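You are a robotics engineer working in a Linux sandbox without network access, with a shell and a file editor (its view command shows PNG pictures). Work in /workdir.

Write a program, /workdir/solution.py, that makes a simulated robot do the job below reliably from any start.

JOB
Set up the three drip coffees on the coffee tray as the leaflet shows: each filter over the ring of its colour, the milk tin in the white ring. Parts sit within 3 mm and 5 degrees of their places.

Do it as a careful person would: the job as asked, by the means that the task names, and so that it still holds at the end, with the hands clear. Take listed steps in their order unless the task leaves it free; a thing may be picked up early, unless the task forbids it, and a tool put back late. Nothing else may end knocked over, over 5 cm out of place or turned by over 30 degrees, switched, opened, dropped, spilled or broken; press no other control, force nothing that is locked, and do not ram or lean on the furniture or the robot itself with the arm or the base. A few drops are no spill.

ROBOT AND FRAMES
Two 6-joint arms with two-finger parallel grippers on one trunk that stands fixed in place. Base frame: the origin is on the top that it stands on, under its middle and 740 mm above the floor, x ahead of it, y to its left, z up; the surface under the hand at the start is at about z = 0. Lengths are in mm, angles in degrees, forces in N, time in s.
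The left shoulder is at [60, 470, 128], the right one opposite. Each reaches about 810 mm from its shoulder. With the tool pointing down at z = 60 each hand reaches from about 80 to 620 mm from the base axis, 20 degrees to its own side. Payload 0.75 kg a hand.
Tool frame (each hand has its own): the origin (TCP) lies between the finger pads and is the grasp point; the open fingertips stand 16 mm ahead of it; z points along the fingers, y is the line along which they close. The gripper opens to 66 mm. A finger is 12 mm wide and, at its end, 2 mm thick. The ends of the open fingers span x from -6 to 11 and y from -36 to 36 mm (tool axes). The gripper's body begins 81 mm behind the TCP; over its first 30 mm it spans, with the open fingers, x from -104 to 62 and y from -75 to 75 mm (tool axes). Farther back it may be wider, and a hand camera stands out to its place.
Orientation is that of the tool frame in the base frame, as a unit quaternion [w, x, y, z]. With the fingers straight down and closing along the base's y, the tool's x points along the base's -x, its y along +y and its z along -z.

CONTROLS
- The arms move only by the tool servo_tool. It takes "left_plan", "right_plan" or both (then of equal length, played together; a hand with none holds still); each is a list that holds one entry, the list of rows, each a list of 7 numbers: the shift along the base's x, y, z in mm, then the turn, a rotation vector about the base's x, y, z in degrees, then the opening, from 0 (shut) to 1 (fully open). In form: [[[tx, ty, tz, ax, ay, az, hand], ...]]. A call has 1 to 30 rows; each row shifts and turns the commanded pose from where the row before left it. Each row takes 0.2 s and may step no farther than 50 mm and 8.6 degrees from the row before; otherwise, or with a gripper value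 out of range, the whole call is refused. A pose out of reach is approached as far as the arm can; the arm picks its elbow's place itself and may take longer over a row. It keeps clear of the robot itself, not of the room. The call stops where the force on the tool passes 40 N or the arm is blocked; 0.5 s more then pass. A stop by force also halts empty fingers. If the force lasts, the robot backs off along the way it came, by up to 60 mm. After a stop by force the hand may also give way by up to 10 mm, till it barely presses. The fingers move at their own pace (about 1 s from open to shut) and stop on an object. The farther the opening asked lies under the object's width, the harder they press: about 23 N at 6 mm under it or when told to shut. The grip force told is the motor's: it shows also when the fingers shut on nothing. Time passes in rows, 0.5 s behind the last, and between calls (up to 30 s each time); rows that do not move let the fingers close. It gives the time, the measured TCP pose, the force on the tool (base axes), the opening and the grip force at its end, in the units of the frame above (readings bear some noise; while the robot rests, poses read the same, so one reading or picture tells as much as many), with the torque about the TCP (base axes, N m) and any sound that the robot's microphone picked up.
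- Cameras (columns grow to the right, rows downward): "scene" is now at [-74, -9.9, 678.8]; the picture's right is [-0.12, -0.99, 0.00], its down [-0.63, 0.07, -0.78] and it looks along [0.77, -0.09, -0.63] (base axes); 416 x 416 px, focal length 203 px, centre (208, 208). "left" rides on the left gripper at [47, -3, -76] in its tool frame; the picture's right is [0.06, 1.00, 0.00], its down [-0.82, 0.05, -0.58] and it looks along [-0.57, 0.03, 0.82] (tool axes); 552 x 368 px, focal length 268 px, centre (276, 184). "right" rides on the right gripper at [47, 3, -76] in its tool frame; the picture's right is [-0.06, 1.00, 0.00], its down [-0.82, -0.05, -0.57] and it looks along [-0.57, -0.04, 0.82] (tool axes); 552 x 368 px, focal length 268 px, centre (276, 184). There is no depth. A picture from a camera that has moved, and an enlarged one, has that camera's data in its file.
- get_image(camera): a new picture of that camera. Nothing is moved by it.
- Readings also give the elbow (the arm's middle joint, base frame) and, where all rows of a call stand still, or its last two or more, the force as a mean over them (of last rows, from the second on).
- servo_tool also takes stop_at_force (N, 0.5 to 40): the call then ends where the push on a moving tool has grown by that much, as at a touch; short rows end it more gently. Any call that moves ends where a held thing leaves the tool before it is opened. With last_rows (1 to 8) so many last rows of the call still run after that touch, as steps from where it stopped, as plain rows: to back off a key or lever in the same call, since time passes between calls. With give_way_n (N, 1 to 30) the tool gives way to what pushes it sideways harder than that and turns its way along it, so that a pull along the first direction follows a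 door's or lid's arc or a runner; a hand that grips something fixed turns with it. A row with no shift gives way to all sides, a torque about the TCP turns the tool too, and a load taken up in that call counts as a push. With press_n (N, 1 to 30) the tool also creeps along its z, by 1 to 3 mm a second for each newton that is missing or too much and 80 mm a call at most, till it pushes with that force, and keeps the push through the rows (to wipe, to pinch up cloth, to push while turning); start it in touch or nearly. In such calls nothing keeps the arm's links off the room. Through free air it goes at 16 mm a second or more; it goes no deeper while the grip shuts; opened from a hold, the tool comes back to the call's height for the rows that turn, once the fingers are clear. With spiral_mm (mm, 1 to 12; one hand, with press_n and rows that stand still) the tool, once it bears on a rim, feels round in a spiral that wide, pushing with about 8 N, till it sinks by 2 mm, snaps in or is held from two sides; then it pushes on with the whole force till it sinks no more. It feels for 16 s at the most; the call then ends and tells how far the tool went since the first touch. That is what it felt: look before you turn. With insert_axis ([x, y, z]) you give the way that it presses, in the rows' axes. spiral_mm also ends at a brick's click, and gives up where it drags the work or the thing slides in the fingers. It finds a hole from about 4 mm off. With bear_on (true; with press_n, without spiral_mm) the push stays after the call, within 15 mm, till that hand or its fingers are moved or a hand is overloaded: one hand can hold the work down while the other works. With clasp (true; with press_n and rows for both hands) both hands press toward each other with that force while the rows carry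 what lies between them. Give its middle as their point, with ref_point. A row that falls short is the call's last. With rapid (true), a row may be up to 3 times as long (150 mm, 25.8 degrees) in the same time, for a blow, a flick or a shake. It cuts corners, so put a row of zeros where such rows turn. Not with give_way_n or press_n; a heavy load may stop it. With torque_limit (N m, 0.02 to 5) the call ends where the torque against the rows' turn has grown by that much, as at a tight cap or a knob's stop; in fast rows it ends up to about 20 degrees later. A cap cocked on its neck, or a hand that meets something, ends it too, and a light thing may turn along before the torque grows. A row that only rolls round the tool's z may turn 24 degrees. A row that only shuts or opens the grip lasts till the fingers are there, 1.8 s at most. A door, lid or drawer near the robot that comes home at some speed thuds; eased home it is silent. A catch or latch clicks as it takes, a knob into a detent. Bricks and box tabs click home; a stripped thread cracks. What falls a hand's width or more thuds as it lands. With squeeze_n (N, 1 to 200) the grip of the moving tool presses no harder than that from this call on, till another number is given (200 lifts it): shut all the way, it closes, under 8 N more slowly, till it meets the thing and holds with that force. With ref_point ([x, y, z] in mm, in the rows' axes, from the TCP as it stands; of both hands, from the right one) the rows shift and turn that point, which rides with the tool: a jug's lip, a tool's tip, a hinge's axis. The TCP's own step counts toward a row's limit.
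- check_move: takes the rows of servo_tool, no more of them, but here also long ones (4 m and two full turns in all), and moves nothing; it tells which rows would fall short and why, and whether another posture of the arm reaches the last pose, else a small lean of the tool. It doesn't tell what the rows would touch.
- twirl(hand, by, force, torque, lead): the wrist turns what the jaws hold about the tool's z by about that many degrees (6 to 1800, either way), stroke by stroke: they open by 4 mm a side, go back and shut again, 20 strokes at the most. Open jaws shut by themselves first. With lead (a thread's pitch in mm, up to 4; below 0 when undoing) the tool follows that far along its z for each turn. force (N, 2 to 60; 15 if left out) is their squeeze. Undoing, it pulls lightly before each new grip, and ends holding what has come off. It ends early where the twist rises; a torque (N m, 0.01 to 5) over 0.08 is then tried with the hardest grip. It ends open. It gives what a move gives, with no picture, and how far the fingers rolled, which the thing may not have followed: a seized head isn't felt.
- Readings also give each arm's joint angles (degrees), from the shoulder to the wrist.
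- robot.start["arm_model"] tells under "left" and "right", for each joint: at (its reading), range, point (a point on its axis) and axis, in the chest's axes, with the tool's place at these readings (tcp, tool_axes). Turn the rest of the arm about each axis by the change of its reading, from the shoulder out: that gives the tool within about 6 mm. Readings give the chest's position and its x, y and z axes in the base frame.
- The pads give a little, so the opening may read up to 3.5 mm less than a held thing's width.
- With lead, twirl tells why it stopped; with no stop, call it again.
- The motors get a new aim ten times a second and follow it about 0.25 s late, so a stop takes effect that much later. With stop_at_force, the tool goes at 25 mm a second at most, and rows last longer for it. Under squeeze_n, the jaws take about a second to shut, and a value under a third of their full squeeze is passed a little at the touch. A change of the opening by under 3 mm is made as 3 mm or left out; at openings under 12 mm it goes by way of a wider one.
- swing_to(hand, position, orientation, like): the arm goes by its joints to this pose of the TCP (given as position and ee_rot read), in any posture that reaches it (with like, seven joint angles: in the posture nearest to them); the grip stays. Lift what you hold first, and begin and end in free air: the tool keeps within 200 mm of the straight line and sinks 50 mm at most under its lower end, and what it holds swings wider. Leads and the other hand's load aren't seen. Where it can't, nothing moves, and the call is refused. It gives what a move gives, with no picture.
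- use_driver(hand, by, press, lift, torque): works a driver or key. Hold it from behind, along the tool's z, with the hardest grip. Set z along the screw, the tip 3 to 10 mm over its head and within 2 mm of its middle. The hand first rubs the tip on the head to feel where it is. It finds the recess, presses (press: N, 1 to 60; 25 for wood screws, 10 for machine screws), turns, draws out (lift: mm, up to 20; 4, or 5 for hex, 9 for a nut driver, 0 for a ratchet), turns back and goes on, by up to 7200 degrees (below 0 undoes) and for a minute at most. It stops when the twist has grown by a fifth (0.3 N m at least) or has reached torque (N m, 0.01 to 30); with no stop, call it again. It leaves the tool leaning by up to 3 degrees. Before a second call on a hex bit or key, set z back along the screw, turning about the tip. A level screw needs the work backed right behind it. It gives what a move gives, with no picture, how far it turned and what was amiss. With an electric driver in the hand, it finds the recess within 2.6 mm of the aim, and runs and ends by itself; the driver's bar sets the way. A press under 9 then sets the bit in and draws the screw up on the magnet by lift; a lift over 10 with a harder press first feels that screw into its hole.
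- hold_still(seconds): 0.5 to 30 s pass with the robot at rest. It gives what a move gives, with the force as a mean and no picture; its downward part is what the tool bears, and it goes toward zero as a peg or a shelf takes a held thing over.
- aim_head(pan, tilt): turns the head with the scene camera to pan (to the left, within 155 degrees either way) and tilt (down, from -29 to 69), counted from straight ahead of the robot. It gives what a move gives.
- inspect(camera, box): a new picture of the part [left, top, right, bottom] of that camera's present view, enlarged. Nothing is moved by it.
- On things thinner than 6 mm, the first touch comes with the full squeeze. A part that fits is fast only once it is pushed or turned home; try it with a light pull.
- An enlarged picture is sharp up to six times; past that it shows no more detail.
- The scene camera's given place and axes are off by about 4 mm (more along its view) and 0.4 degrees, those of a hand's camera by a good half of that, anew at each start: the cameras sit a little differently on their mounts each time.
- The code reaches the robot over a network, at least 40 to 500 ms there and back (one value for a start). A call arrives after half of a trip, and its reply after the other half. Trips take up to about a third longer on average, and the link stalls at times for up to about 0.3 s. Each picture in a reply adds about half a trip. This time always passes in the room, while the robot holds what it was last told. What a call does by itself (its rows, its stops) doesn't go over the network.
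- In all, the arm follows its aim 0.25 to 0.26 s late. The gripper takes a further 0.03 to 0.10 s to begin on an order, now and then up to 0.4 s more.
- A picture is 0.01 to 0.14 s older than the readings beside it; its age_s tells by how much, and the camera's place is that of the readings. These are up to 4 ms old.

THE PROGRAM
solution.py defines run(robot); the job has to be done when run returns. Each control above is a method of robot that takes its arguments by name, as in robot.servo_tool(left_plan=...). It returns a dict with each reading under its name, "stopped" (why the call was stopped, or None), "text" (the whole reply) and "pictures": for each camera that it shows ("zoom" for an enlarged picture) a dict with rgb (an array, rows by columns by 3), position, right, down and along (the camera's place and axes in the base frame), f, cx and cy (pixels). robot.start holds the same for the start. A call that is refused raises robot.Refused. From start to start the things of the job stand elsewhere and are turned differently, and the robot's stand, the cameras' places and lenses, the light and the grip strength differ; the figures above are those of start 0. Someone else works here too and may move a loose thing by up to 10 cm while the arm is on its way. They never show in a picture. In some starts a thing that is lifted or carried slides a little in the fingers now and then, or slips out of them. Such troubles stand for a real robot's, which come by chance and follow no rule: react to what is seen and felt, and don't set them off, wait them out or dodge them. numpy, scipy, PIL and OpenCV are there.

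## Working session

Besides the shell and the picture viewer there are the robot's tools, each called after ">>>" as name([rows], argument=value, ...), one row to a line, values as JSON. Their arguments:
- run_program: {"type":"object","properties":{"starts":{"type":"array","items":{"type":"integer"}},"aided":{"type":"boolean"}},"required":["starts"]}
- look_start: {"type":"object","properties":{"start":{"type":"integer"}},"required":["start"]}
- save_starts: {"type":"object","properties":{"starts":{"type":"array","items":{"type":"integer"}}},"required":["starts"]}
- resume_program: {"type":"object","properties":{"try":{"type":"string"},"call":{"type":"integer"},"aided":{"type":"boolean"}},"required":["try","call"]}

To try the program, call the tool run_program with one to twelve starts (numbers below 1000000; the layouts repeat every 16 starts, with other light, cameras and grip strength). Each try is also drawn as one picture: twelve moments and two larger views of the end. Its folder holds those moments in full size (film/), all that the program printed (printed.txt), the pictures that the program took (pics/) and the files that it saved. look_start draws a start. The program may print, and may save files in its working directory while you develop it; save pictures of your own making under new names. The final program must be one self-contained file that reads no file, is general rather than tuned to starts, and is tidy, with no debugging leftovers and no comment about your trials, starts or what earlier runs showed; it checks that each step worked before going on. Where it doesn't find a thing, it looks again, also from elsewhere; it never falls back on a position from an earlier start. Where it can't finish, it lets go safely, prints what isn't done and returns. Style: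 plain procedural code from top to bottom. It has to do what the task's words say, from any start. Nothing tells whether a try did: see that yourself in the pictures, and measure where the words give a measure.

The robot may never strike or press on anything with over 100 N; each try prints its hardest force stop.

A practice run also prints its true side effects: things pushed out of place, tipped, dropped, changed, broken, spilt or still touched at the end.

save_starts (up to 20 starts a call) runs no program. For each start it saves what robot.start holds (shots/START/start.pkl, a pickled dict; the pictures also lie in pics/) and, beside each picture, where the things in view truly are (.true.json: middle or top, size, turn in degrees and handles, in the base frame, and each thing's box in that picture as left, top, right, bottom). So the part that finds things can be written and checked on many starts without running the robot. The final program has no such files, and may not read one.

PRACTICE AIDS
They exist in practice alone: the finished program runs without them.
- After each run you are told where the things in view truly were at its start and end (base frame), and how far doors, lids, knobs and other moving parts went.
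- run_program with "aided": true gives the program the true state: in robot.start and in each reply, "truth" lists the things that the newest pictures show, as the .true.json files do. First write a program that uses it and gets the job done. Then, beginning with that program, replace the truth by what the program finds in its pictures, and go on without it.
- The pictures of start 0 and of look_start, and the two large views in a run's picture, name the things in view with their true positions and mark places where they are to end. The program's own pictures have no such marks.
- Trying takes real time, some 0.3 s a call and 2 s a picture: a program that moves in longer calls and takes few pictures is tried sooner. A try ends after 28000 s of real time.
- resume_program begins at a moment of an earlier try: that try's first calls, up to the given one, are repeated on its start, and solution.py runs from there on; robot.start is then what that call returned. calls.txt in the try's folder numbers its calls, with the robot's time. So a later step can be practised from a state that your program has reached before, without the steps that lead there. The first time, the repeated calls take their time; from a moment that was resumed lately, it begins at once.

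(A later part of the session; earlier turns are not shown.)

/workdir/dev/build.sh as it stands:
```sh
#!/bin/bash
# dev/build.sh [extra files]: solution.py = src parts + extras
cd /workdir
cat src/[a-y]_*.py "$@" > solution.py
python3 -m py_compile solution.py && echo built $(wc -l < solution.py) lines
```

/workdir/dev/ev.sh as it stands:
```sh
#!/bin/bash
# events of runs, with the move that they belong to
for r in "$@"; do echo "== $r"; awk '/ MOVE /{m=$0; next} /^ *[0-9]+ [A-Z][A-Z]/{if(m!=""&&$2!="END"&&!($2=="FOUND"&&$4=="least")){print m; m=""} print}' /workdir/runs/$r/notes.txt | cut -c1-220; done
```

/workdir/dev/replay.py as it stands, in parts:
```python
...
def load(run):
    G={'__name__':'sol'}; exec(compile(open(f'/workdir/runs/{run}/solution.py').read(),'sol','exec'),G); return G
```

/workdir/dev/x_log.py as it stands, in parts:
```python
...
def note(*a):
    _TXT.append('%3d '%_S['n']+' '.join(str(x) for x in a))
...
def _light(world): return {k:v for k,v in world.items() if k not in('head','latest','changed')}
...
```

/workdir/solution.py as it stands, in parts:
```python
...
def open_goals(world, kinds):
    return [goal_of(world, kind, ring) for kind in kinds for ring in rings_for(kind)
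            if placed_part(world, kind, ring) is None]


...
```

```bash
cd /workdir; python dev/track.py $(ls runs | grep ^020) 2>&1 | grep -E "==|disc" | cut -c1-150
```

```text
== 020_start100
  plate:gold    254(0,-1 t1) 257(1,1) 327[chamber:gold](1,0) 338[chamber:gold](1,-2) 344[chamber:gold](1,-1) 427[disc:gold](1,-2) 431[disc:gold](1,-1)
  plate:red     278(-1,0) 370[chamber:red](0,0) 464[disc:red](0,1) 538[lid:red](-1,0) | est  [-1.1 0. ] dz 0.9 tilt 0.5 
  chamber:red   367(0,-1 y0 t1) 370(1,-1 y0) 464[disc:red](1,0 y0) 538[lid:red](0,0 y0) | est  [ 0.3 -0.7] dz -0.2 tilt 0.5 yaw 0.2 
  disc:teal     395(0,-1 t1) 399(0,-1) | est  [-0.5 -0.6] dz 0.3 tilt 0.6 
  disc:gold     431(0,0) | est  [0. 0.6] dz 0.1 tilt 0.5 
  disc:red      464(0,1 t2) 467(1,1) 538[lid:red](0,1) | est  [0.2 0.5] dz -0.1 tilt 0.5 
== 020_start101
  plate:gold    200(1,-1) 203(0,0) 365[disc:gold](1,-1) | est  [ 0.3 -0. ] dz 0.6 tilt 0.4 
  plate:red     223(-1,0 t1) 226(-1,-1) 294[chamber:red](0,-2) 401[disc:red](1,-2) 404[disc:red](1,-1) | est  [-0.7 -0.4] dz 0.7 tilt 0.6 
  chamber:teal  247(0,-1 y0 t1) 250(-1,-1 y0) 326[disc:teal](0,-1 y0) 330[disc:teal](-1,-1 y0) | est  [-0.8 -0.4] dz -0.2 tilt 0.2 yaw 0.5 
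  disc:teal     330(-2,-1) | est  [-1.5 -0.8] dz -0.1 tilt 0.4 
  disc:gold     365(1,-1) | est  [ 1.1 -0.6] dz 0.3 tilt 1.1 
  disc:red      401(1,-1) 404(1,0) | est  [ 1.1 -0.1] dz 0.5 tilt 0.1 
== 020_start102
  chamber:teal  261(0,-1 y0 t2) 264(0,-1 y1) 349[disc:teal](0,0 y1) | est  [-0.1 -0.2] dz 0.1 tilt 0.2 yaw 0.9 
  disc:teal     349(0,0) | est  [-0. 0.6] dz 0.3 tilt 0.3 
  disc:gold     384(0,0) | est  [-0.6 0.2] dz 0.2 tilt 0.2 
  disc:red      445(0,-2) 518[lid:red](-1,-2 t1) 521[lid:red](-1,-2) | est  [-0.1 -1.7] dz -0.0 tilt 0.5 
== 020_start103
  plate:teal    193(0,0 t1) 196(0,-1) 347[disc:teal](0,0) | est  [ 0.1 -0.1] dz 0.6 tilt 0.2 
  plate:gold    220(0,1) 223(-2,0) 289[chamber:gold](-1,0) 376[disc:gold](-1,-1) | est  [-1.7 -0.3] dz 0.7 tilt 1.1 
  chamber:gold  289(0,0 y-1) 380[disc:gold](0,-1 y-1) | est  [-0.5 0.3] dz -0.1 tilt 0.2 yaw -1.0 
  disc:teal     347(0,1) | est  [0.1 1.6] dz 0.3 tilt 0.2 
  disc:gold     380(0,-2) | est  [-0.1 -1.7] dz 0.3 tilt 0.6 
  disc:red      410(0,0) 413(-1,1) | est  [-0.8 0.4] dz -0.0 tilt 0.6 
== 020_start104
  chamber:teal  271(-1,1 y-1 t2) 274(0,1 y-2) 356[disc:teal](0,0 y-2) | est  [-0.6 0.8] dz 0.0 tilt 0.2 yaw -2.1 
  disc:teal     359(1,0) | est  [0.3 0.2] dz 0.3 tilt 0.3 
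  tin:white     380[disc:gold](0,-1) | est  [-0.4 -0.3] dz 0.3 tilt 0.2 
  disc:gold     432(1,0) | est  [ 0.3 -0. ] dz 0.3 tilt 0.4 
  disc:red      464(0,0 t1) 467(0,0) | est  [-0.3 0.5] dz 0.0 tilt 0.2 
== 020_start105
  plate:gold    208(1,0 t1) 211(1,0) 396[disc:gold](1,1) | est  [1.5 0.6] dz 0.5 tilt 0.6 
  chamber:gold  275(1,0 y0) 392[disc:gold](0,0 y0) | est  [ 0.7 -0. ] dz 0.1 tilt 0.1 yaw -0.4 
  disc:teal     361(1,1) | est  [0.5 1. ] dz 0.4 tilt 0.1 
  disc:gold     392(0,0 t1) 396(1,-1) | est  [1.2 0.1] dz 0.2 tilt 0.5 
  disc:red      430(1,0) | est  [ 0.5 -0.4] dz 0.1 tilt 0.3 
== 020_start106
  plate:teal    224(0,0) 302[chamber:teal](0,-1) 379[disc:teal](0,0) 383[disc:teal](0,-1) | est  [0.3 0.1] dz 0.5 tilt 0.1 
  chamber:teal  297(0,-1 y0 t1) 302(0,0 y-1) 383[disc:teal](-1,-1 y-1) | est  [-0.7 -0.1] dz -0.2 tilt 0.1 yaw -0.6 
  disc:teal     383(-2,-2) | est  [-2.4 -1.2] dz -0.2 tilt 0.4 
  disc:gold     413(2,0) | est  [1.6 0.2] dz 0.3 tilt 0.5 
  disc:red      446(-1,-1 t1) 449(-1,-1) | est  [-1.1 -1.2] dz 0.1 tilt 0.2 
== 020_start107
== 020_start108
  chamber:teal  256(1,-1 y-1) 361[disc:teal](1,-2 y0) | est  [ 0.9 -0.5] dz 0.1 tilt 0.1 yaw -0.8 
  disc:teal     364(-1,-1) | est  [-1. -0.2] dz -0.0 tilt 0.4 
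  disc:gold     400(0,1) | est  [-0.4 0.9] dz 0.0 tilt 0.5 
  disc:red      434(-1,-3 t1) 437(-1,-2) | est  [-1.1 -1.4] dz 0.1 tilt 0.5 
== 020_start109
  plate:gold    318(0,0) 321(-1,0) 468[disc:gold](0,-1) | est  [-0.4 0.5] dz 0.8 tilt 0.2 
  chamber:gold  385(0,-1 y0 t1) 388(0,0 y0) 468[disc:gold](1,-1 y0) | est  [-0.2 -0.1] dz -0.0 tilt 0.2 yaw 0.3 
  disc:teal     440(0,0) | est  [-0.4 -0. ] dz 0.2 tilt 0.4 
  disc:gold     471(1,-2) | est  [-0.8 0.1] dz 0.1 tilt 2.0 
  disc:red      500(-1,0 t1) 503(-1,0) | est  [-1.1 -0.1] dz -0.1 tilt 0.4 
== 020_start110
  plate:teal    254(1,-0) 411[disc:teal](2,-0) | est  [0.6 0.7] dz 0.5 tilt 0.2 
  chamber:teal  327(1,-0 y0) 330(-0,-0 y0) 411[disc:teal](1,-0 y0) | est  [-0.7 0.4] dz 0.4 tilt 0.2 yaw -0.2 
  chamber:red   375(1,0 y-1) 378(2,0 y-1) 478[disc:red](1,0 y-1) | est  [1. 0.9] dz -0.2 tilt 0.3 yaw -0.2 
  disc:teal     411(2,-1) | est  [ 0.5 -0.7] dz 0.1 tilt 0.1 
  disc:gold     447(1,-2) 526[lid:gold](1,-2 t1) 529[lid:gold](1,-2) | est  [-0.1 -1.2] dz 0.2 tilt 0.6 
  disc:red      483(2,0) | est  [1.1 0.7] dz 0.3 tilt 0.1 
== 020_start111
```

```bash
cd /workdir; cat > dev/x_disc.py <<'EOF'


# ======== experiment: set every disc four times, stop before the lids
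_js=judge_seat; _nx=next_move
def judge_seat(view,world,p):
    if p['kind']!='disc': return _js(view,world,p)
    _SNAP['j%d'%_S['n']]=_cp.deepcopy((_light(world),p['ring'],{k:view[k] for k in('p','R','f','centre','blocks')}))
    _js(view,world,p); p['again']=p['settings']<4
    note('DISC',p['ring'],'share %.2f'%p['share'],(p['p']-world['rings'][p['ring']]['p'])[:2].round(2),(p['seat']['p']-world['rings'][p['ring']]['p'])[:2].round(2))
def next_move(world):
    if not open_goals(world,['disc']) and not any(p.get('again') for p in world['parts']): raise KeyError('done')
    return _nx(world)
EOF
dev/build.sh dev/x_log.py dev/x_disc.py
```

```text
built 2621 lines
```

>>> run_program(starts=[161,162,168,109,110,106,137,132], aided=true)

```text
start 161: the program ran to its end; ended at 910 s after 554 calls; force stops 0; side effects: none; picture: runs/030_start161/film.png
truly, at the start (base frame, mm): coffee tray middle [482.0, -120.0, 21.0], turned 90.0 degrees; small drip glass middle [407.0, -514.0, 48.0], turned -143.0 degrees; red drip plate middle [505.0, -387.0, 17.0], turned -174.0 degrees; red filter chamber middle [397.0, 39.0, 39.0], turned 180.0 degrees; coffee press disc middle [532.0, -284.0, 24.0], turned -9.0 degrees; red filter lid middle [669.0, -38.0, 21.0], turned 145.0 degrees; small drip glass middle [355.0, -391.0, 48.0], turned -126.0 degrees; gold drip plate middle [502.0, 39.0, 17.0], turned 90.0 degrees; gold filter chamber middle [401.0, -299.0, 39.0], turned -6.0 degrees; coffee press disc middle [628.0, -412.0, 24.0], turned -177.0 degrees; gold filter lid middle [613.0, -547.0, 15.0], turned 148.0 degrees; small drip glass middle [604.0, 231.0, 48.0], turned -70.0 degrees; teal drip plate middle [667.0, -211.0, 15.0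], turned 45.0 degrees; teal filter chamber middle [502.0, -475.0, 39.0], turned 180.0 degrees; coffee press disc middle [319.0, 170.0, 20.0], turned 58.0 degrees; teal filter lid middle [593.0, 135.0, 23.0], turned 179.0 degrees
truly, at the end (base frame, mm): coffee tray middle [482.0, -120.0, 21.0], turned 90.0 degrees; red drip plate middle [430.0, -172.0, 105.0], turned 165.0 degrees; red filter chamber middle [431.0, -172.0, 135.0], turned 90.0 degrees; coffee press disc middle [534.0, -172.0, 142.0], turned 2.0 degrees; red filter lid middle [428.0, -433.0, 23.0], turned 86.0 degrees; small drip glass middle [430.0, -173.0, 62.0], turned -102.0 degrees; gold drip plate middle [431.0, -67.0, 105.0], turned 71.0 degrees; gold filter chamber middle [431.0, -68.0, 135.0], turned 90.0 degrees; coffee press disc middle [430.0, -173.0, 142.0], turned -143.0 degrees; gold filter lid middle [613.0, -547.0, 15.0], turned 148.0 degrees; small drip glass middle [431.0, -68.0, 62.0], turned -102.0 degrees; teal drip plate middle [534.0, -172.0, 105.0], turned 49.0 degrees; teal filter chamber middle [533.0, -172.0, 135.0], turned -90.0 degrees; coffee press disc middle [432.0, -69.0, 142.0], turned 88.0 degrees; teal filter lid middle [533.0, -173.0, 175.0], turned 125.0 degrees; small milk tin middle [535.0, -69.0, 48.0], turned -108.0 degrees
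The teal plate: it slipped out.
Traceback (most recent call last):
  File "solution.py", line 2605, in run
    try: _o['run'](_Rec(robot))
         ~~~~~~~~~^^^^^^^^^^^^^
  File "solution.py", line 2535, in run
    set_up(robot, world)
    ~~~~~~^^^^^^^^^^^^^^
  File "solution.py", line 2498, in set_up
    move = next_move(world)
  File "solution.py", line 2620, in next_move
    if not open_goals(world,['disc']) and not any(p.get('again') for p in world['parts']): raise KeyError('done')
                                                                                           ^^^^^^^^^^^^^^^^^^^^^^
KeyError: 'done'

start 162: the program ran to its end; ended at 758 s after 443 calls; force stops 0; side effects: none; picture: runs/030_start162/film.png
truly, at the start (base frame, mm): coffee tray middle [482.0, -20.0, 21.0], turned 90.0 degrees; small drip glass middle [376.0, -445.0, 40.0], turned 10.0 degrees; red drip plate middle [502.0, -277.0, 17.0], turned 90.0 degrees; red filter chamber middle [391.0, 130.0, 39.0], turned 2.0 degrees; coffee press disc middle [483.0, -183.0, 24.0], turned 155.0 degrees; red filter lid middle [670.0, -22.0, 21.0], turned 14.0 degrees; small drip glass middle [390.0, -322.0, 48.0], turned 105.0 degrees; gold drip plate middle [502.0, 139.0, 17.0], turned 90.0 degrees; gold filter chamber middle [397.0, -179.0, 39.0], turned 180.0 degrees; coffee press disc middle [617.0, -308.0, 24.0], turned -168.0 degrees; gold filter lid middle [622.0, -446.0, 15.0], turned -81.0 degrees; small drip glass middle [364.0, 251.0, 48.0], turned -65.0 degrees; teal drip plate middle [635.0, -201.0, 17.0], turned 119.0 degrees; teal filter chamber middle [513.0, -440.0, 35.0], turned 72.0 degrees; coffee press disc middle [578.0, 293.0, 24.0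], turned -59.0 degrees; teal filter lid middle [502.0, 237.0, 23.0], turned 90.0 degrees
truly, at the end (base frame, mm): coffee tray middle [482.0, -20.0, 21.0], turned 90.0 degrees; small drip glass middle [535.0, -73.0, 62.0], turned 49.0 degrees; red drip plate middle [429.0, -72.0, 105.0], turned 114.0 degrees; red filter chamber middle [429.0, -73.0, 135.0], turned -91.0 degrees; coffee press disc middle [534.0, -71.0, 142.0], turned 161.0 degrees; red filter lid middle [554.0, -172.0, 23.0], turned 39.0 degrees; small drip glass middle [430.0, -71.0, 62.0], turned 128.0 degrees; gold drip plate middle [430.0, 31.0, 105.0], turned 69.0 degrees; gold filter chamber middle [431.0, 32.0, 135.0], turned -90.0 degrees; gold filter lid middle [622.0, -447.0, 15.0], turned -81.0 degrees; small drip glass middle [430.0, 32.0, 62.0], turned -80.0 degrees; teal drip plate middle [535.0, -71.0, 105.0], turned 134.0 degrees; teal filter chamber middle [535.0, -73.0, 135.0], turned 90.0 degrees; coffee press disc middle [430.0, 33.0, 142.0], turned -91.0 degrees; teal filter lid middle [534.0, -72.0, 175.0], turned 15.0 degrees; small milk tin middle [534.0, 31.0, 48.0], turned -152.0 degrees
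Traceback (most recent call last):
  File "solution.py", line 2605, in run
    try: _o['run'](_Rec(robot))
         ~~~~~~~~~^^^^^^^^^^^^^
  File "solution.py", line 2535, in run
    set_up(robot, world)
    ~~~~~~^^^^^^^^^^^^^^
  File "solution.py", line 2498, in set_up
    move = next_move(world)
  File "solution.py", line 2620, in next_move
    if not open_goals(world,['disc']) and not any(p.get('again') for p in world['parts']): raise KeyError('done')
                                                                                           ^^^^^^^^^^^^^^^^^^^^^^
KeyError: 'done'

start 168: the program ran to its end; ended at 953 s after 476 calls; force stops 0; side effects: none; picture: runs/030_start168/film.png
truly, at the start (base frame, mm): coffee tray middle [482.0, -20.0, 21.0], turned 90.0 degrees; small drip glass middle [380.0, -435.0, 45.0], turned -63.0 degrees; red drip plate middle [502.0, -277.0, 17.0], turned 90.0 degrees; red filter chamber middle [397.0, 139.0, 39.0], turned 180.0 degrees; coffee press disc middle [536.0, -166.0, 24.0], turned 173.0 degrees; red filter lid middle [661.0, -23.0, 23.0], turned 41.0 degrees; small drip glass middle [401.0, -321.0, 48.0], turned -81.0 degrees; gold drip plate middle [502.0, 139.0, 17.0], turned 90.0 degrees; gold filter chamber middle [397.0, -179.0, 39.0], turned 180.0 degrees; coffee press disc middle [607.0, -277.0, 24.0], turned 90.0 degrees; gold filter lid middle [617.0, -415.0, 23.0], turned 132.0 degrees; small drip glass middle [549.0, 373.0, 48.0], turned -161.0 degrees; teal drip plate middle [671.0, -159.0, 14.0], turned -152.0 degrees; teal filter chamber middle [492.0, -450.0, 31.0], turned -93.0 degrees; coffee press disc middle [655.0, 300.0, 24.0], turned 138.0 degrees; teal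 filter lid middle [502.0, 237.0, 23.0], turned 90.0 degrees
truly, at the end (base frame, mm): coffee tray middle [482.0, -20.0, 21.0], turned 90.0 degrees; small drip glass middle [534.0, -72.0, 62.0], turned -32.0 degrees; red drip plate middle [430.0, -73.0, 105.0], turned 115.0 degrees; red filter chamber middle [430.0, -72.0, 135.0], turned 90.0 degrees; coffee press disc middle [533.0, -71.0, 142.0], turned 180.0 degrees; red filter lid middle [373.0, -242.0, 23.0], turned 8.0 degrees; small drip glass middle [431.0, -73.0, 62.0], turned -57.0 degrees; gold drip plate middle [429.0, 33.0, 105.0], turned 69.0 degrees; gold filter chamber middle [431.0, 33.0, 135.0], turned -90.0 degrees; gold filter lid middle [617.0, -415.0, 23.0], turned 132.0 degrees; small drip glass middle [430.0, 33.0, 62.0], turned 160.0 degrees; teal drip plate middle [534.0, -72.0, 105.0], turned -141.0 degrees; teal filter chamber middle [534.0, -71.0, 135.0], turned -90.0 degrees; coffee press disc middle [430.0, 34.0, 142.0], turned 104.0 degrees; teal filter lid middle [533.0, -71.0, 175.0], turned 62.0 degrees; small milk tin middle [535.0, 32.0, 48.0], turned -142.0 degrees
Traceback (most recent call last):
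  File "solution.py", line 2605, in run
    try: _o['run'](_Rec(robot))
         ~~~~~~~~~^^^^^^^^^^^^^
  File "solution.py", line 2535, in run
    set_up(robot, world)
    ~~~~~~^^^^^^^^^^^^^^
  File "solution.py", line 2498, in set_up
    move = next_move(world)
  File "solution.py", line 2620, in next_move
    if not open_goals(world,['disc']) and not any(p.get('again') for p in world['parts']): raise KeyError('done')
                                                                                           ^^^^^^^^^^^^^^^^^^^^^^
KeyError: 'done'

start 109: the program ran to its end; ended at 1226 s after 989 calls; force stops 0; side effects: none; picture: runs/030_start109/film.png
truly, at the start (base frame, mm): coffee tray middle [482.0, -70.0, 21.0], turned 90.0 degrees; small drip glass middle [390.0, -495.0, 44.0], turned 121.0 degrees; red drip plate middle [502.0, -327.0, 17.0], turned 90.0 degrees; red filter chamber middle [397.0, 89.0, 39.0], turned 180.0 degrees; coffee press disc middle [502.0, -229.0, 24.0], turned 90.0 degrees; red filter lid middle [672.0, 108.0, 20.0], turned 158.0 degrees; small drip glass middle [412.0, -371.0, 48.0], turned 163.0 degrees; gold drip plate middle [668.0, -38.0, 15.0], turned -159.0 degrees; gold filter chamber middle [371.0, -247.0, 39.0], turned 26.0 degrees; coffee press disc middle [609.0, -352.0, 24.0], turned -178.0 degrees; gold filter lid middle [647.0, -442.0, 23.0], turned 26.0 degrees; small drip glass middle [606.0, 282.0, 48.0], turned 122.0 degrees; teal drip plate middle [671.0, -205.0, 14.0], turned -174.0 degrees; teal filter chamber middle [491.0, -481.0, 37.0], turned 172.0 degrees; coffee press disc middle [558.0, 178.0, 24.0], turned -38.0 degrees; teal filter lid middle [415.0, 198.0,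 23.0], turned -179.0 degrees
truly, at the end (base frame, mm): coffee tray middle [436.0, -73.0, 21.0], turned 90.0 degrees; small drip glass middle [384.0, -125.0, 62.0], turned 171.0 degrees; red drip plate middle [384.0, -126.0, 105.0], turned 119.0 degrees; red filter chamber middle [384.0, -125.0, 135.0], turned -90.0 degrees; coffee press disc middle [488.0, -125.0, 142.0], turned 84.0 degrees; red filter lid middle [672.0, 108.0, 20.0], turned 158.0 degrees; gold drip plate middle [384.0, -21.0, 105.0], turned -157.0 degrees; gold filter chamber middle [383.0, -22.0, 135.0], turned 90.0 degrees; coffee press disc middle [384.0, -124.0, 142.0], turned -143.0 degrees; gold filter lid middle [647.0, -442.0, 23.0], turned 26.0 degrees; small drip glass middle [384.0, -20.0, 62.0], turned 100.0 degrees; teal drip plate middle [488.0, -125.0, 105.0], turned -159.0 degrees; teal filter chamber middle [488.0, -126.0, 135.0], turned -90.0 degrees; coffee press disc middle [384.0, -22.0, 142.0], turned -64.0 degrees; teal filter lid middle [487.0, -125.0, 175.0], turned 91.0 degrees; small milk tin middle [488.0, -21.0, 48.0], turned 158.0 degrees
The glass: it doesn't go into its seat.
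The teal lid: the fingers didn't close on it.
The teal lid: the fingers didn't close on it.
The teal lid: the fingers didn't close on it.
The teal lid: it slipped out.
Traceback (most recent call last):
  File "solution.py", line 2605, in run
    try: _o['run'](_Rec(robot))
         ~~~~~~~~~^^^^^^^^^^^^^
  File "solution.py", line 2535, in run
    set_up(robot, world)
    ~~~~~~^^^^^^^^^^^^^^
  File "solution.py", line 2498, in set_up
    move = next_move(world)
  File "solution.py", line 2620, in next_move
    if not open_goals(world,['disc']) and not any(p.get('again') for p in world['parts']): raise KeyError('done')
                                                                                           ^^^^^^^^^^^^^^^^^^^^^^
KeyError: 'done'

start 110: the program ran to its end; ended at 946 s after 591 calls; force stops 0; side effects: none; picture: runs/030_start110/film.png
truly, at the start (base frame, mm): coffee tray middle [487.0, -26.0, 21.0], turned 89.0 degrees; small drip glass middle [357.0, -396.0, 48.0], turned -137.0 degrees; red drip plate middle [503.0, -284.0, 17.0], turned 89.0 degrees; red filter chamber middle [405.0, 134.0, 39.0], turned 179.0 degrees; coffee press disc middle [677.0, -88.0, 22.0], turned -30.0 degrees; red filter lid middle [655.0, 41.0, 23.0], turned 22.0 degrees; small drip glass middle [408.0, -281.0, 48.0], turned 15.0 degrees; gold drip plate middle [510.0, 132.0, 17.0], turned 89.0 degrees; gold filter chamber middle [400.0, -184.0, 39.0], turned 179.0 degrees; coffee press disc middle [644.0, -333.0, 24.0], turned -139.0 degrees; gold filter lid middle [633.0, -427.0, 23.0], turned 44.0 degrees; small drip glass middle [372.0, 244.0, 48.0], turned -173.0 degrees; teal drip plate middle [610.0, -187.0, 17.0], turned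 89.0 degrees; teal filter chamber middle [512.0, -450.0, 31.0], turned -45.0 degrees; coffee press disc middle [609.0, 307.0, 24.0], turned 172.0 degrees; teal filter lid middle [511.0, 230.0, 23.0], turned 89.0 degrees
truly, at the end (base frame, mm): coffee tray middle [487.0, -26.0, 21.0], turned 89.0 degrees; small drip glass middle [434.0, -77.0, 62.0], turned -104.0 degrees; red drip plate middle [435.0, -78.0, 105.0], turned 113.0 degrees; red filter chamber middle [434.0, -79.0, 135.0], turned 88.0 degrees; red filter lid middle [655.0, 41.0, 23.0], turned 22.0 degrees; small drip glass middle [538.0, -78.0, 62.0], turned 26.0 degrees; gold drip plate middle [436.0, 27.0, 105.0], turned 74.0 degrees; gold filter chamber middle [436.0, 27.0, 135.0], turned -90.0 degrees; coffee press disc middle [541.0, -78.0, 142.0], turned -116.0 degrees; gold filter lid middle [633.0, -427.0, 23.0], turned 44.0 degrees; small drip glass middle [437.0, 26.0, 62.0], turned 173.0 degrees; teal drip plate middle [540.0, -78.0, 105.0], turned 101.0 degrees; teal filter chamber middle [540.0, -79.0, 135.0], turned -94.0 degrees; coffee press disc middle [437.0, 25.0, 142.0], turned 138.0 degrees; teal filter lid middle [539.0, -79.0, 175.0], turned 54.0 degrees; small milk tin middle [541.0, 24.0, 48.0], turned 62.0 degrees
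The tin: it slipped out.
The disc: it isn't where it was.
Traceback (most recent call last):
  File "solution.py", line 2605, in run
    try: _o['run'](_Rec(robot))
         ~~~~~~~~~^^^^^^^^^^^^^
  File "solution.py", line 2535, in run
    set_up(robot, world)
    ~~~~~~^^^^^^^^^^^^^^
  File "solution.py", line 2498, in set_up
    move = next_move(world)
  File "solution.py", line 2620, in next_move
    if not open_goals(world,['disc']) and not any(p.get('again') for p in world['parts']): raise KeyError('done')
                                                                                           ^^^^^^^^^^^^^^^^^^^^^^
KeyError: 'done'

start 106: the program ran to its end; ended at 935 s after 527 calls; force stops 0; side effects: none; picture: runs/030_start106/film.png
truly, at the start (base frame, mm): coffee tray middle [482.0, -70.0, 21.0], turned 90.0 degrees; small drip glass middle [397.0, -425.0, 48.0], turned 90.0 degrees; red drip plate middle [512.0, -334.0, 17.0], turned 105.0 degrees; red filter chamber middle [397.0, 89.0, 39.0], turned 180.0 degrees; coffee press disc middle [673.0, -154.0, 22.0], turned 115.0 degrees; red filter lid middle [653.0, 45.0, 23.0], turned 4.0 degrees; small drip glass middle [397.0, -327.0, 48.0], turned 90.0 degrees; gold drip plate middle [502.0, 89.0, 17.0], turned 90.0 degrees; gold filter chamber middle [396.0, -254.0, 39.0], turned 175.0 degrees; coffee press disc middle [626.0, -390.0, 24.0], turned 61.0 degrees; gold filter lid middle [591.0, -499.0, 15.0], turned 49.0 degrees; small drip glass middle [317.0, 259.0, 44.0], turned 48.0 degrees; teal drip plate middle [628.0, -293.0, 17.0], turned 170.0 degrees; teal filter chamber middle [480.0, -468.0, 39.0], turned 105.0 degrees; coffee press disc middle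 [417.0, 204.0, 24.0], turned -4.0 degrees; teal filter lid middle [502.0, 187.0, 23.0], turned 90.0 degrees
truly, at the end (base frame, mm): coffee tray middle [482.0, -70.0, 21.0], turned 90.0 degrees; red drip plate middle [431.0, -122.0, 105.0], turned 132.0 degrees; red filter chamber middle [431.0, -123.0, 135.0], turned -89.0 degrees; coffee press disc middle [535.0, -122.0, 142.0], turned 95.0 degrees; red filter lid middle [653.0, 45.0, 23.0], turned 4.0 degrees; small drip glass middle [430.0, -123.0, 62.0], turned 95.0 degrees; gold drip plate middle [430.0, -18.0, 105.0], turned 78.0 degrees; gold filter chamber middle [431.0, -19.0, 135.0], turned -90.0 degrees; gold filter lid middle [591.0, -499.0, 15.0], turned 49.0 degrees; small drip glass middle [430.0, -19.0, 62.0], turned 33.0 degrees; teal drip plate middle [534.0, -122.0, 105.0], turned -171.0 degrees; teal filter chamber middle [534.0, -122.0, 135.0], turned 90.0 degrees; coffee press disc middle [431.0, -20.0, 142.0], turned -21.0 degrees; teal filter lid middle [534.0, -122.0, 175.0], turned 69.0 degrees; small milk tin middle [535.0, -19.0, 48.0], turned 113.0 degrees; coffee board middle [502.0, -70.0, 4.0], turned 90.0 degrees
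The tin: it isn't where it was.
Traceback (most recent call last):
  File "solution.py", line 2605, in run
    try: _o['run'](_Rec(robot))
         ~~~~~~~~~^^^^^^^^^^^^^
  File "solution.py", line 2535, in run
    set_up(robot, world)
    ~~~~~~^^^^^^^^^^^^^^
  File "solution.py", line 2498, in set_up
    move = next_move(world)
  File "solution.py", line 2620, in next_move
    if not open_goals(world,['disc']) and not any(p.get('again') for p in world['parts']): raise KeyError('done')
                                                                                           ^^^^^^^^^^^^^^^^^^^^^^
KeyError: 'done'

start 137: the program ran to its end; ended at 768 s after 480 calls; force stops 0; side effects: none; picture: runs/030_start137/film.png
truly, at the start (base frame, mm): coffee tray middle [482.0, -20.0, 21.0], turned 90.0 degrees; small drip glass middle [368.0, -454.0, 40.0], turned 47.0 degrees; red drip plate middle [482.0, -293.0, 17.0], turned 9.0 degrees; red filter chamber middle [400.0, 201.0, 39.0], turned 49.0 degrees; coffee press disc middle [680.0, -86.0, 20.0], turned 65.0 degrees; red filter lid middle [672.0, 66.0, 20.0], turned 70.0 degrees; small drip glass middle [387.0, -336.0, 48.0], turned 0.0 degrees; gold drip plate middle [502.0, 139.0, 17.0], turned 90.0 degrees; gold filter chamber middle [397.0, -179.0, 39.0], turned 180.0 degrees; coffee press disc middle [607.0, -277.0, 24.0], turned 90.0 degrees; gold filter lid middle [607.0, -375.0, 23.0], turned 90.0 degrees; small drip glass middle [558.0, 365.0, 48.0], turned -20.0 degrees; teal drip plate middle [607.0, -179.0, 17.0], turned 90.0 degrees; teal filter chamber middle [485.0, -416.0, 39.0], turned -169.0 degrees; coffee press disc middle [607.0, 237.0, 24.0], turned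 90.0 degrees; teal filter lid middle [529.0, 250.0, 23.0], turned 148.0 degrees
truly, at the end (base frame, mm): coffee tray middle [482.0, -20.0, 21.0], turned 90.0 degrees; small drip glass middle [534.0, -72.0, 62.0], turned 86.0 degrees; red drip plate middle [430.0, -72.0, 105.0], turned 34.0 degrees; red filter chamber middle [430.0, -72.0, 135.0], turned 91.0 degrees; red filter lid middle [672.0, 66.0, 20.0], turned 70.0 degrees; small drip glass middle [430.0, -72.0, 62.0], turned 25.0 degrees; gold drip plate middle [429.0, 33.0, 105.0], turned 77.0 degrees; gold filter chamber middle [430.0, 32.0, 135.0], turned -89.0 degrees; coffee press disc middle [535.0, -72.0, 142.0], turned 115.0 degrees; gold filter lid middle [607.0, -375.0, 23.0], turned 90.0 degrees; small drip glass middle [430.0, 32.0, 62.0], turned -58.0 degrees; teal drip plate middle [534.0, -72.0, 105.0], turned 102.0 degrees; teal filter chamber middle [534.0, -72.0, 135.0], turned -90.0 degrees; coffee press disc middle [430.0, 32.0, 142.0], turned 63.0 degrees; teal filter lid middle [534.0, -72.0, 175.0], turned 78.0 degrees; small milk tin middle [535.0, 32.0, 48.0], turned 129.0 degrees
The tin: it slipped out.
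Traceback (most recent call last):
  File "solution.py", line 2605, in run
    try: _o['run'](_Rec(robot))
         ~~~~~~~~~^^^^^^^^^^^^^
  File "solution.py", line 2535, in run
    set_up(robot, world)
    ~~~~~~^^^^^^^^^^^^^^
  File "solution.py", line 2498, in set_up
    move = next_move(world)
  File "solution.py", line 2620, in next_move
    if not open_goals(world,['disc']) and not any(p.get('again') for p in world['parts']): raise KeyError('done')
                                                                                           ^^^^^^^^^^^^^^^^^^^^^^
KeyError: 'done'

start 132: the program ran to its end; ended at 907 s after 467 calls; force stops 0; side effects: none; picture: runs/030_start132/film.png
truly, at the start (base frame, mm): coffee tray middle [482.0, -70.0, 21.0], turned 90.0 degrees; small drip glass middle [403.0, -458.0, 48.0], turned 119.0 degrees; red drip plate middle [502.0, -327.0, 17.0], turned 90.0 degrees; red filter chamber middle [397.0, 89.0, 39.0], turned 180.0 degrees; coffee press disc middle [486.0, -236.0, 24.0], turned -82.0 degrees; red filter lid middle [658.0, 106.0, 23.0], turned -149.0 degrees; small drip glass middle [361.0, -358.0, 48.0], turned 120.0 degrees; gold drip plate middle [502.0, 89.0, 17.0], turned 90.0 degrees; gold filter chamber middle [397.0, -229.0, 39.0], turned 180.0 degrees; coffee press disc middle [607.0, -327.0, 24.0], turned 90.0 degrees; small drip glass middle [346.0, 192.0, 48.0], turned 60.0 degrees; teal drip plate middle [667.0, -202.0, 15.0], turned -26.0 degrees; teal filter chamber middle [518.0, -483.0, 36.0], turned -115.0 degrees; coffee press disc middle [672.0, 222.0, 22.0], turned 165.0 degrees; teal filter lid middle [502.0, 187.0, 23.0], turned 90.0 degrees; small milk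 tin middle [371.0, 305.0, 34.0], turned -22.0 degrees
truly, at the end (base frame, mm): coffee tray middle [482.0, -70.0, 21.0], turned 90.0 degrees; small drip glass middle [535.0, -122.0, 62.0], turned 154.0 degrees; red drip plate middle [431.0, -122.0, 105.0], turned 115.0 degrees; red filter chamber middle [431.0, -122.0, 135.0], turned 90.0 degrees; red filter lid middle [658.0, 106.0, 23.0], turned -149.0 degrees; small drip glass middle [431.0, -123.0, 62.0], turned 143.0 degrees; gold drip plate middle [431.0, -18.0, 105.0], turned 78.0 degrees; gold filter chamber middle [431.0, -18.0, 135.0], turned -90.0 degrees; coffee press disc middle [430.0, -123.0, 142.0], turned 118.0 degrees; gold filter lid middle [645.0, -487.0, 19.0], turned -9.0 degrees; small drip glass middle [429.0, -18.0, 62.0], turned 51.0 degrees; teal drip plate middle [534.0, -121.0, 105.0], turned -12.0 degrees; teal filter chamber middle [534.0, -122.0, 135.0], turned -90.0 degrees; coffee press disc middle [432.0, -20.0, 142.0], turned 133.0 degrees; teal filter lid middle [534.0, -123.0, 175.0], turned 54.0 degrees; small milk tin middle [534.0, -18.0, 48.0], turned -24.0 degrees
Traceback (most recent call last):
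  File "solution.py", line 2605, in run
    try: _o['run'](_Rec(robot))
         ~~~~~~~~~^^^^^^^^^^^^^
  File "solution.py", line 2535, in run
    set_up(robot, world)
    ~~~~~~^^^^^^^^^^^^^^
  File "solution.py", line 2498, in set_up
    move = next_move(world)
  File "solution.py", line 2620, in next_move
    if not open_goals(world,['disc']) and not any(p.get('again') for p in world['parts']): raise KeyError('done')
                                                                                           ^^^^^^^^^^^^^^^^^^^^^^
KeyError: 'done'
```

```bash
cd /workdir; for s in 161 162 168 109 110 106 137 132; do echo == $s; grep -E "MOVE.*disc.*-> (teal|gold|red)|DISC" runs/030_start$s/notes.txt | cut -c1-130; done 2>&1 | head -70
```

```text
== 161
425 MOVE t703 disc: [ 533. -285.    8.] -> teal right lean 19 take 0 put 0 cost 2
456 DISC teal share 0.85 [-0.6  0.5] [-1.1  0.2]
456 MOVE t748 disc: [323. 169.   3.] -> gold left lean 36 take -36 put 0 cost 16
499 DISC gold share 0.66 [0.7 1.4] [1.2 0.4]
499 MOVE t818 disc: [ 630. -412.    8.] -> red right lean 8 take 0 put 0 cost 0
531 DISC red share 0.86 [-0.6 -0.6] [-0.  -0.2]
== 162
322 MOVE t566 disc: [ 485. -185.    8.] -> teal right lean 32 take 0 put 0 cost 9
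354 DISC teal share 0.77 [0.5 1.1] [ 0.5 -0.2]
354 MOVE t614 disc: [581. 291.   8.] -> gold left lean 19 take 0 put 0 cost 4
386 DISC gold share 0.86 [-0.7  1.2] [0.1 0.2]
386 MOVE t666 disc: [ 618. -310.    8.] -> red right lean 14 take 0 put 0 cost 1
422 DISC red share 0.71 [ 0.1 -0.7] [-0.2 -1. ]
== 168
352 MOVE t718 disc: [ 531. -162.    8.] -> teal right lean 32 take 0 put 0 cost 9
387 DISC teal share 0.88 [-1.1  1.4] [-0.8  0.7]
387 MOVE t780 disc: [651. 304.   8.] -> gold left lean 19 take 0 put 0 cost 3
421 DISC gold share 0.96 [-0.1  1.7] [0.5 0.7]
421 MOVE t846 disc: [ 602. -274.    8.] -> red right lean 14 take 0 put 0 cost 1
453 DISC red share 0.92 [-0.7 -0.2] [-0.   0.1]
== 109
875 MOVE t1057 disc: [ 498. -228.    8.] -> teal right lean 14 take 16 put 0 cost 1
907 DISC teal share 0.90 [ 0.3 -0.2] [-0.2 -0.6]
907 MOVE t1096 disc: [553. 179.   8.] -> gold left lean 24 take 0 put 0 cost 5
939 DISC gold share 0.91 [ 0.2 -0.6] [-0.9 -0.3]
939 MOVE t1145 disc: [ 605. -351.    8.] -> red right lean 8 take 0 put 0 cost 0
970 DISC red share 0.92 [-0.5  0.6] [-0.1  0.1]
== 110
432 MOVE t727 disc: [ 645. -328.    8.] -> teal right lean 32 take 0 put 0 cost 9
466 DISC teal share 0.93 [2.2 1.3] [0.6 0.4]
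466 MOVE t778 disc: [600. 311.   8.] -> gold left lean 24 take 0 put 0 cost 4
499 DISC gold share 0.92 [-0.  -0.6] [-0.3  0.6]
499 MOVE t829 disc: [ 556. -374.    8.] -> red right lean 14 take 0 put 0 cost 1
537 MOVE t851 disc: [ 597. -339.    8.] -> red right lean 14 take 0 put 0 cost 1
571 DISC red share 0.92 [-0.7 -1.2] [-0.5 -1.1]
== 106
409 MOVE t744 disc: [ 625. -205.    8.] -> teal right lean 24 take 36 put 0 cost 6
440 DISC teal share 0.96 [ 1.1 -0. ] [-0.4  0.2]
440 MOVE t789 disc: [416. 202.   8.] -> gold left lean 28 take 0 put 0 cost 8
472 DISC gold share 0.84 [ 1. -1.] [ 0.3 -0.1]
472 MOVE t841 disc: [ 623. -392.    8.] -> red right lean 8 take 0 put 0 cost 0
506 DISC red share 0.86 [-0.3 -1.3] [ 0.8 -0.9]
== 137
364 MOVE t587 disc: [ 605. -284.    8.] -> teal right lean 28 take 0 put 0 cost 8
394 DISC teal share 0.69 [1.3 0.2] [0.1 0.6]
394 MOVE t632 disc: [606. 231.   8.] -> gold left lean 24 take 0 put 0 cost 4
428 DISC gold share 0.83 [-0.7  0.6] [-0.1  0.2]
428 MOVE t685 disc: [ 534. -232.    8.] -> red right lean 14 take 0 put 0 cost 1
460 DISC red share 0.75 [0.5 0.7] [ 0.1 -0.4]
== 132
343 MOVE t695 disc: [ 491. -232.    8.] -> teal right lean 24 take 8 put 0 cost 6
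374 DISC teal share 0.90 [ 1.1 -0.4] [-0.2  0.1]
374 MOVE t743 disc: [669. 226.   7.] -> gold left lean 44 take 0 put 0 cost 20
406 DISC gold share 0.93 [ 1.4 -1. ] [0.3 0.4]
406 MOVE t800 disc: [ 612. -323.    8.] -> red right lean 8 take 0 put 0 cost 0
445 DISC red share 0.91 [ 0.3 -1.4] [-0.1 -1.2]
```

```bash
cd /workdir; dev/ev.sh 030_start109 | cut -c1-200 | head -60
```

```text
== 030_start109
 15 FOUND 16 least 0.66
 43 MOVE t92 chamber:red [392.  90.   8.] -> [478. -69.  22.] left lean 36 take -84 put 9 cost 19
 73 DOUBT ring:red [ 425.6 -121.    22. ]
 73 DOUBT ring:white [529.6 -16.9  22. ]
 73 AGAIN chamber:red 0.33>0.67 [1.7 1.4 4.4] [17.7 -3.3  1.3]
 73 RESURVEY
121 MOVE t154 chamber:red [479. -63.  27.] -> [ 550. -418.    8.] right lean 0 take -8 put 2 cost 4
124 AGAIN chamber:red 0.53>0.53 [0. 0. 0.] [0. 0. 0.]
143 MOVE t216 glass: [601. 283.   8.] -> [406.  86.   8.] left lean 14 take 0 put 0 cost 9
186 EASE FAILED 30 [  5.7 -14.2  -3. ] tilt 9.8
219 EASE FAILED 30 [  6.7 -14.4   0.7] tilt 11.6
252 EASE FAILED 30 [  4.7 -14.1  -0.7] tilt 8.9
253 ASIDE
266 EASE FAILED 11 [  4.5 -19.1   4. ] tilt 5.7
269 TROUBLE it doesn't go into its seat
269 RESURVEY
316 MOVE t355 lid:teal [411. 199.   8.] -> [431. -72.  22.] left lean 28 take -8 put 0 cost 15
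352 FORGET lid:teal [410.5 198.9   8.6]
352 TROUBLE the fingers didn't close on it
352 RESURVEY
399 FOUND [('lid:teal', [405.0, 197.0, 23.0], [-0.0, -0.0, 1.0], 0.81)]
399 MOVE t415 lid:teal [405. 197.   8.] -> [431. -72.  22.] left lean 28 take -8 put 0 cost 15
417 FORGET lid:teal [405.2 197.7   8.5]
417 TROUBLE the fingers didn't close on it
417 RESURVEY
464 FOUND []
464 FOUND [('lid:teal', [405.0, 198.0, 23.0], [-0.0, -0.0, 1.0], 0.66)]
466 MOVE t504 lid:teal [405. 198.   8.] -> [431. -72.  22.] left lean 28 take -8 put 0 cost 16
502 FORGET lid:teal [405.5 198.1   8.3]
502 TROUBLE the fingers didn't close on it
502 RESURVEY
549 FOUND []
549 FOUND [('lid:teal', [388.0, 192.0, 31.0], [-0.25, -0.11, 0.96], 0.72)]
551 AGAIN lid:teal 0.17>0.90 [ 10.3   2.9 -10.5] [-7.2 13.5 -0. ]
551 MOVE t596 lid:teal [402. 196.   6.] -> [431. -72.  22.] left lean 28 take 36 put 0 cost 17
592 STOPPED servo_tool stopped in row 1 (left hand): the held thing left the tool; the commanded pose is now the measured one
593 STOPPED swing_to stopped (left hand): the held thing left the tool; the commanded pose is now the measured one
593 EASE FAILED 2 [-3.1 -3.9 -2.4] tilt 5.2
593 FORGET lid:teal [428.4 -76.   21.1]
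595 TROUBLE it slipped out
595 RESURVEY
643 FOUND [('lid:teal', [425.0, -63.0, 37.0], [-0.0, -0.0, 1.0], 0.83)]
660 MOVE t709 tin: [325. 239.   9.] -> white left lean 28 take 0 put 0 cost 3
663 AGAIN tin: 0.45>0.77 [ 0.4  0.8 -2.3] [-0.7 -1.7 -0.2]
875 MOVE t1057 disc: [ 498. -228.    8.] -> teal right lean 14 take 16 put 0 cost 1
907 DISC teal share 0.90 [ 0.3 -0.2] [-0.2 -0.6]
907 MOVE t1096 disc: [553. 179.   8.] -> gold left lean 24 take 0 put 0 cost 5
939 DISC gold share 0.91 [ 0.2 -0.6] [-0.9 -0.3]
939 MOVE t1145 disc: [ 605. -351.    8.] -> red right lean 8 take 0 put 0 cost 0
970 DISC red share 0.92 [-0.5  0.6] [-0.1  0.1]
970 MOVE t1194 lid:teal [ 442. -255.    8.] -> teal right lean 19 take 0 put 0 cost 1
989 CRASH Traceback (most recent call last):
989 END cpu 213
```

```bash
cd /workdir
cd dev; cat > t89.py <<'EOF'
import pickle,sys,numpy as np
L,S,H=pickle.load(open('/workdir/runs/030_start109/log.pkl','rb')); last={}
for n,(name,kw,r) in enumerate(L[:700]):
    for t in r.get('truth',[]):
        if any(k in t['name'] for k in('tray','board','red filter chamber','teal filter lid')):
            v=(tuple(t['centre']),t.get('yaw'),t.get('tilt'))
            if last.get(t['name'])!=v: print(n,name,r.get('time'),t['name'],v); last[t['name']]=v
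EOF
python t89.py | head -50; sed -n '/^ 43 MOVE/,/^316 MOVE/p' ../runs/030_start109/notes.txt | cut -c1-190
```

```text
0 start 0.0 coffee tray ((482.0, -70.0, 21.0), 90.0, 0)
0 start 0.0 red filter chamber ((397.0, 89.0, 39.0), 180.0, 0)
0 start 0.0 teal filter lid ((415.0, 198.0, 23.0), -179.0, 0)
27 servo_tool 70.0 coffee tray ((436.0, -73.0, 21.0), 90.0, 0)
54 servo_tool 120.0 red filter chamber ((396.0, 89.0, 39.0), 180.0, 0)
55 servo_tool 121.8 red filter chamber ((396.0, 89.0, 55.0), 180.0, 0)
57 servo_tool 124.3 red filter chamber ((394.0, 89.0, 99.0), 180.0, 1)
58 servo_tool 129.9 red filter chamber ((482.0, -71.0, 101.0), -90.0, 0)
59 servo_tool 132.1 red filter chamber ((481.0, -72.0, 65.0), -90.0, 1)
61 servo_tool 133.5 red filter chamber ((482.0, -72.0, 65.0), -90.0, 3)
62 servo_tool 134.2 red filter chamber ((482.0, -73.0, 64.0), -91.0, 5)
63 servo_tool 135.0 red filter chamber ((482.0, -73.0, 64.0), -92.0, 5)
64 servo_tool 135.8 red filter chamber ((480.0, -72.0, 64.0), -92.0, 3)
65 servo_tool 136.6 red filter chamber ((480.0, -73.0, 63.0), -95.0, 6)
66 servo_tool 137.4 red filter chamber ((480.0, -73.0, 63.0), -95.0, 5)
67 servo_tool 138.2 red filter chamber ((480.0, -73.0, 63.0), -94.0, 5)
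68 servo_tool 139.0 red filter chamber ((480.0, -73.0, 63.0), -95.0, 5)
69 servo_tool 139.8 red filter chamber ((480.0, -72.0, 64.0), -95.0, 4)
70 servo_tool 140.6 red filter chamber ((479.0, -72.0, 64.0), -96.0, 4)
71 servo_tool 142.8 red filter chamber ((480.0, -76.0, 61.0), -105.0, 16)
72 servo_tool 145.2 red filter chamber ((479.0, -75.0, 58.0), -105.0, 19)
132 servo_tool 198.5 red filter chamber ((481.0, -75.0, 59.0), -106.0, 19)
133 servo_tool 200.3 red filter chamber ((480.0, -75.0, 75.0), -106.0, 20)
135 servo_tool 202.8 red filter chamber ((478.0, -75.0, 107.0), -106.0, 20)
136 servo_tool 208.2 red filter chamber ((554.0, -420.0, 101.0), -133.0, 2)
137 servo_tool 210.5 red filter chamber ((554.0, -419.0, 50.0), -133.0, 1)
139 servo_tool 211.8 red filter chamber ((554.0, -419.0, 46.0), -133.0, 1)
140 servo_tool 212.5 red filter chamber ((554.0, -418.0, 42.0), -133.0, 1)
141 servo_tool 213.7 red filter chamber ((554.0, -419.0, 39.0), -134.0, 0)
236 servo_tool 318.3 red filter chamber ((555.0, -419.0, 39.0), -134.0, 0)
350 servo_tool 405.7 teal filter lid ((410.0, 197.0, 23.0), -179.0, 0)
500 servo_tool 545.7 teal filter lid ((406.0, 196.0, 23.0), -180.0, 0)
585 servo_tool 636.8 teal filter lid ((406.0, 196.0, 23.0), -176.0, 0)
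586 servo_tool 638.6 teal filter lid ((409.0, 197.0, 38.0), -176.0, 2)
588 servo_tool 641.8 teal filter lid ((412.0, 198.0, 126.0), -177.0, 5)
589 servo_tool 646.6 teal filter lid ((436.0, -74.0, 128.0), 131.0, 4)
590 servo_tool 649.4 teal filter lid ((437.0, -74.0, 46.0), 131.0, 3)
592 servo_tool 651.4 teal filter lid ((429.0, -64.0, 37.0), 125.0, 0)
651 servo_tool 694.5 teal filter lid ((429.0, -63.0, 37.0), 125.0, 0)
652 servo_tool 696.3 teal filter lid ((429.0, -63.0, 52.0), 125.0, 0)
654 servo_tool 702.2 teal filter lid ((448.0, -257.0, 91.0), 82.0, 1)
655 servo_tool 704.5 teal filter lid ((447.0, -257.0, 29.0), 82.0, 1)
657 servo_tool 705.5 teal filter lid ((447.0, -256.0, 24.0), 82.0, 1)
658 servo_tool 706.7 teal filter lid ((447.0, -256.0, 23.0), 82.0, 0)
 43 MOVE t92 chamber:red [392.  90.   8.] -> [478. -69.  22.] left lean 36 take -84 put 9 cost 19
 47    look f0.51 d[ 0.2  0.8 -1.8] [-0.  -0.1  0. ] chamber 0.78 [-0.3 -0.  -0.1] [ 0.1  0.  -0.1]
 53    ease 5 [-2.3 -0.3 -3.1] tilt 0.9
 56    look f0.25 d[-0. -0.  0.] [ 0.  0. -0.] held 0.74 [-0.3  0.3 -0.2] [ 5.8 -0.3  8.4] w56.2
 60    look f0.22 d[-0. -0.  0.] [ 0.  0. -0.] held 0.83 [ 1.2 -0.1 -0.7] [-5.5  1.4 -7.5] w56.2
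 70    ease 10 [-1.4 -0.5  0.5] tilt 2.2
 73    look f0.52 d[-1.2 -0.5  0.9] [-0.4 -0.1 -0.2] chamber 0.33 [0. 0. 0.] [0. 0. 0.]
 73 DOUBT ring:red [ 425.6 -121.    22. ]
 73 DOUBT ring:white [529.6 -16.9  22. ]
 73 AGAIN chamber:red 0.33>0.67 [1.7 1.4 4.4] [17.7 -3.3  1.3]
 73 RESURVEY
121 MOVE t154 chamber:red [479. -63.  27.] -> [ 550. -418.    8.] right lean 0 take -8 put 2 cost 4
124    look f0.73 d[-0.2 -0.7  0.1] [-0.2 -0.1  0.1] chamber 0.53 [-1.1  0.3  0.2] [-0.1  0.6  0.6]
124 AGAIN chamber:red 0.53>0.53 [0. 0. 0.] [0. 0. 0.]
131    ease 6 [-0.5 -0.2 -1.8] tilt 0.6
134    look f0.85 d[-0.1  0.1  0.2] [ 0.1 -0.  -0. ] held 0.69 [ 0.2  0.9 -0.4] [-1.2  2.7  1.9] w56.0
138    look f0.65 d[ 0.2 -0.5 -0.4] [-0. -0. -0.] held 0.69 [ 0.8 -0.5 -0.4] [0.5 0.7 0.7] w56.0
140    ease 2 [ 0.4  0.7 -0.6] tilt 0.3
143    look f0.89 d[-0.1  0.  -0.3] [-0. -0.  0.] chamber 0.96 [-0.4 -1.2  0.6] [-0.1 -0.1 -1.7]
143 MOVE t216 glass: [601. 283.   8.] -> [406.  86.   8.] left lean 14 take 0 put 0 cost 9
146    look f0.64 d[-0.1  0.  -0.3] [0.1 0.  0. ] glass 0.64 [ 0.1  0.2 -0. ] [-0.  0. -0.]
150    ease 3 [ 0.6 -1.6 -7.5] tilt 2.6
153    look f0.63 d[-0.1 -0.2 -0. ] [ 0.  0. -0.] held 0.64 [ 2.1  0.8 -1.1] [-0.5  2.2  0.3] w55.6
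156    look f0.78 d[ 0.2  0.2 -0.2] [ 0.1 -0.1 -0.1] held 0.70 [ 0.1 -0.  -0. ] [ 0.1  0.2 -0. ] w55.6
186 EASE FAILED 30 [  5.7 -14.2  -3. ] tilt 9.8
189    look f0.77 d[ 0.1 -0.1 -0. ] [ 0. -0. -0.] held 0.67 [11.5  1.4 -9.1] [-1.  11.5  0.5] w55.1
219 EASE FAILED 30 [  6.7 -14.4   0.7] tilt 11.6
222    look f0.79 d[ 0.2  0.4 -0.1] [ 0.  -0.1  0.1] held 0.36 [ 1.1 -0.6 -1.6] [ 0.8  0.5 -0.2] w54.9
252 EASE FAILED 30 [  4.7 -14.1  -0.7] tilt 8.9
253 ASIDE
255    look f0.81 d[-0.1 -0.2  0.1] [-0.1  0.   0. ] held 0.57 [10.   0.4 -9.7] [ 0.  14.4  0.2] w54.7
266 EASE FAILED 11 [  4.5 -19.1   4. ] tilt 5.7
269    look f0.80 d[-0.1 -0.2  0.1] [-0.   0.  -0.1] glass 0.71 [-0.   2.6  0.1] [ 0.1  0.1 -0.1]
269 TROUBLE it doesn't go into its seat
269 RESURVEY
316 MOVE t355 lid:teal [411. 199.   8.] -> [431. -72.  22.] left lean 28 take -8 put 0 cost 15
```

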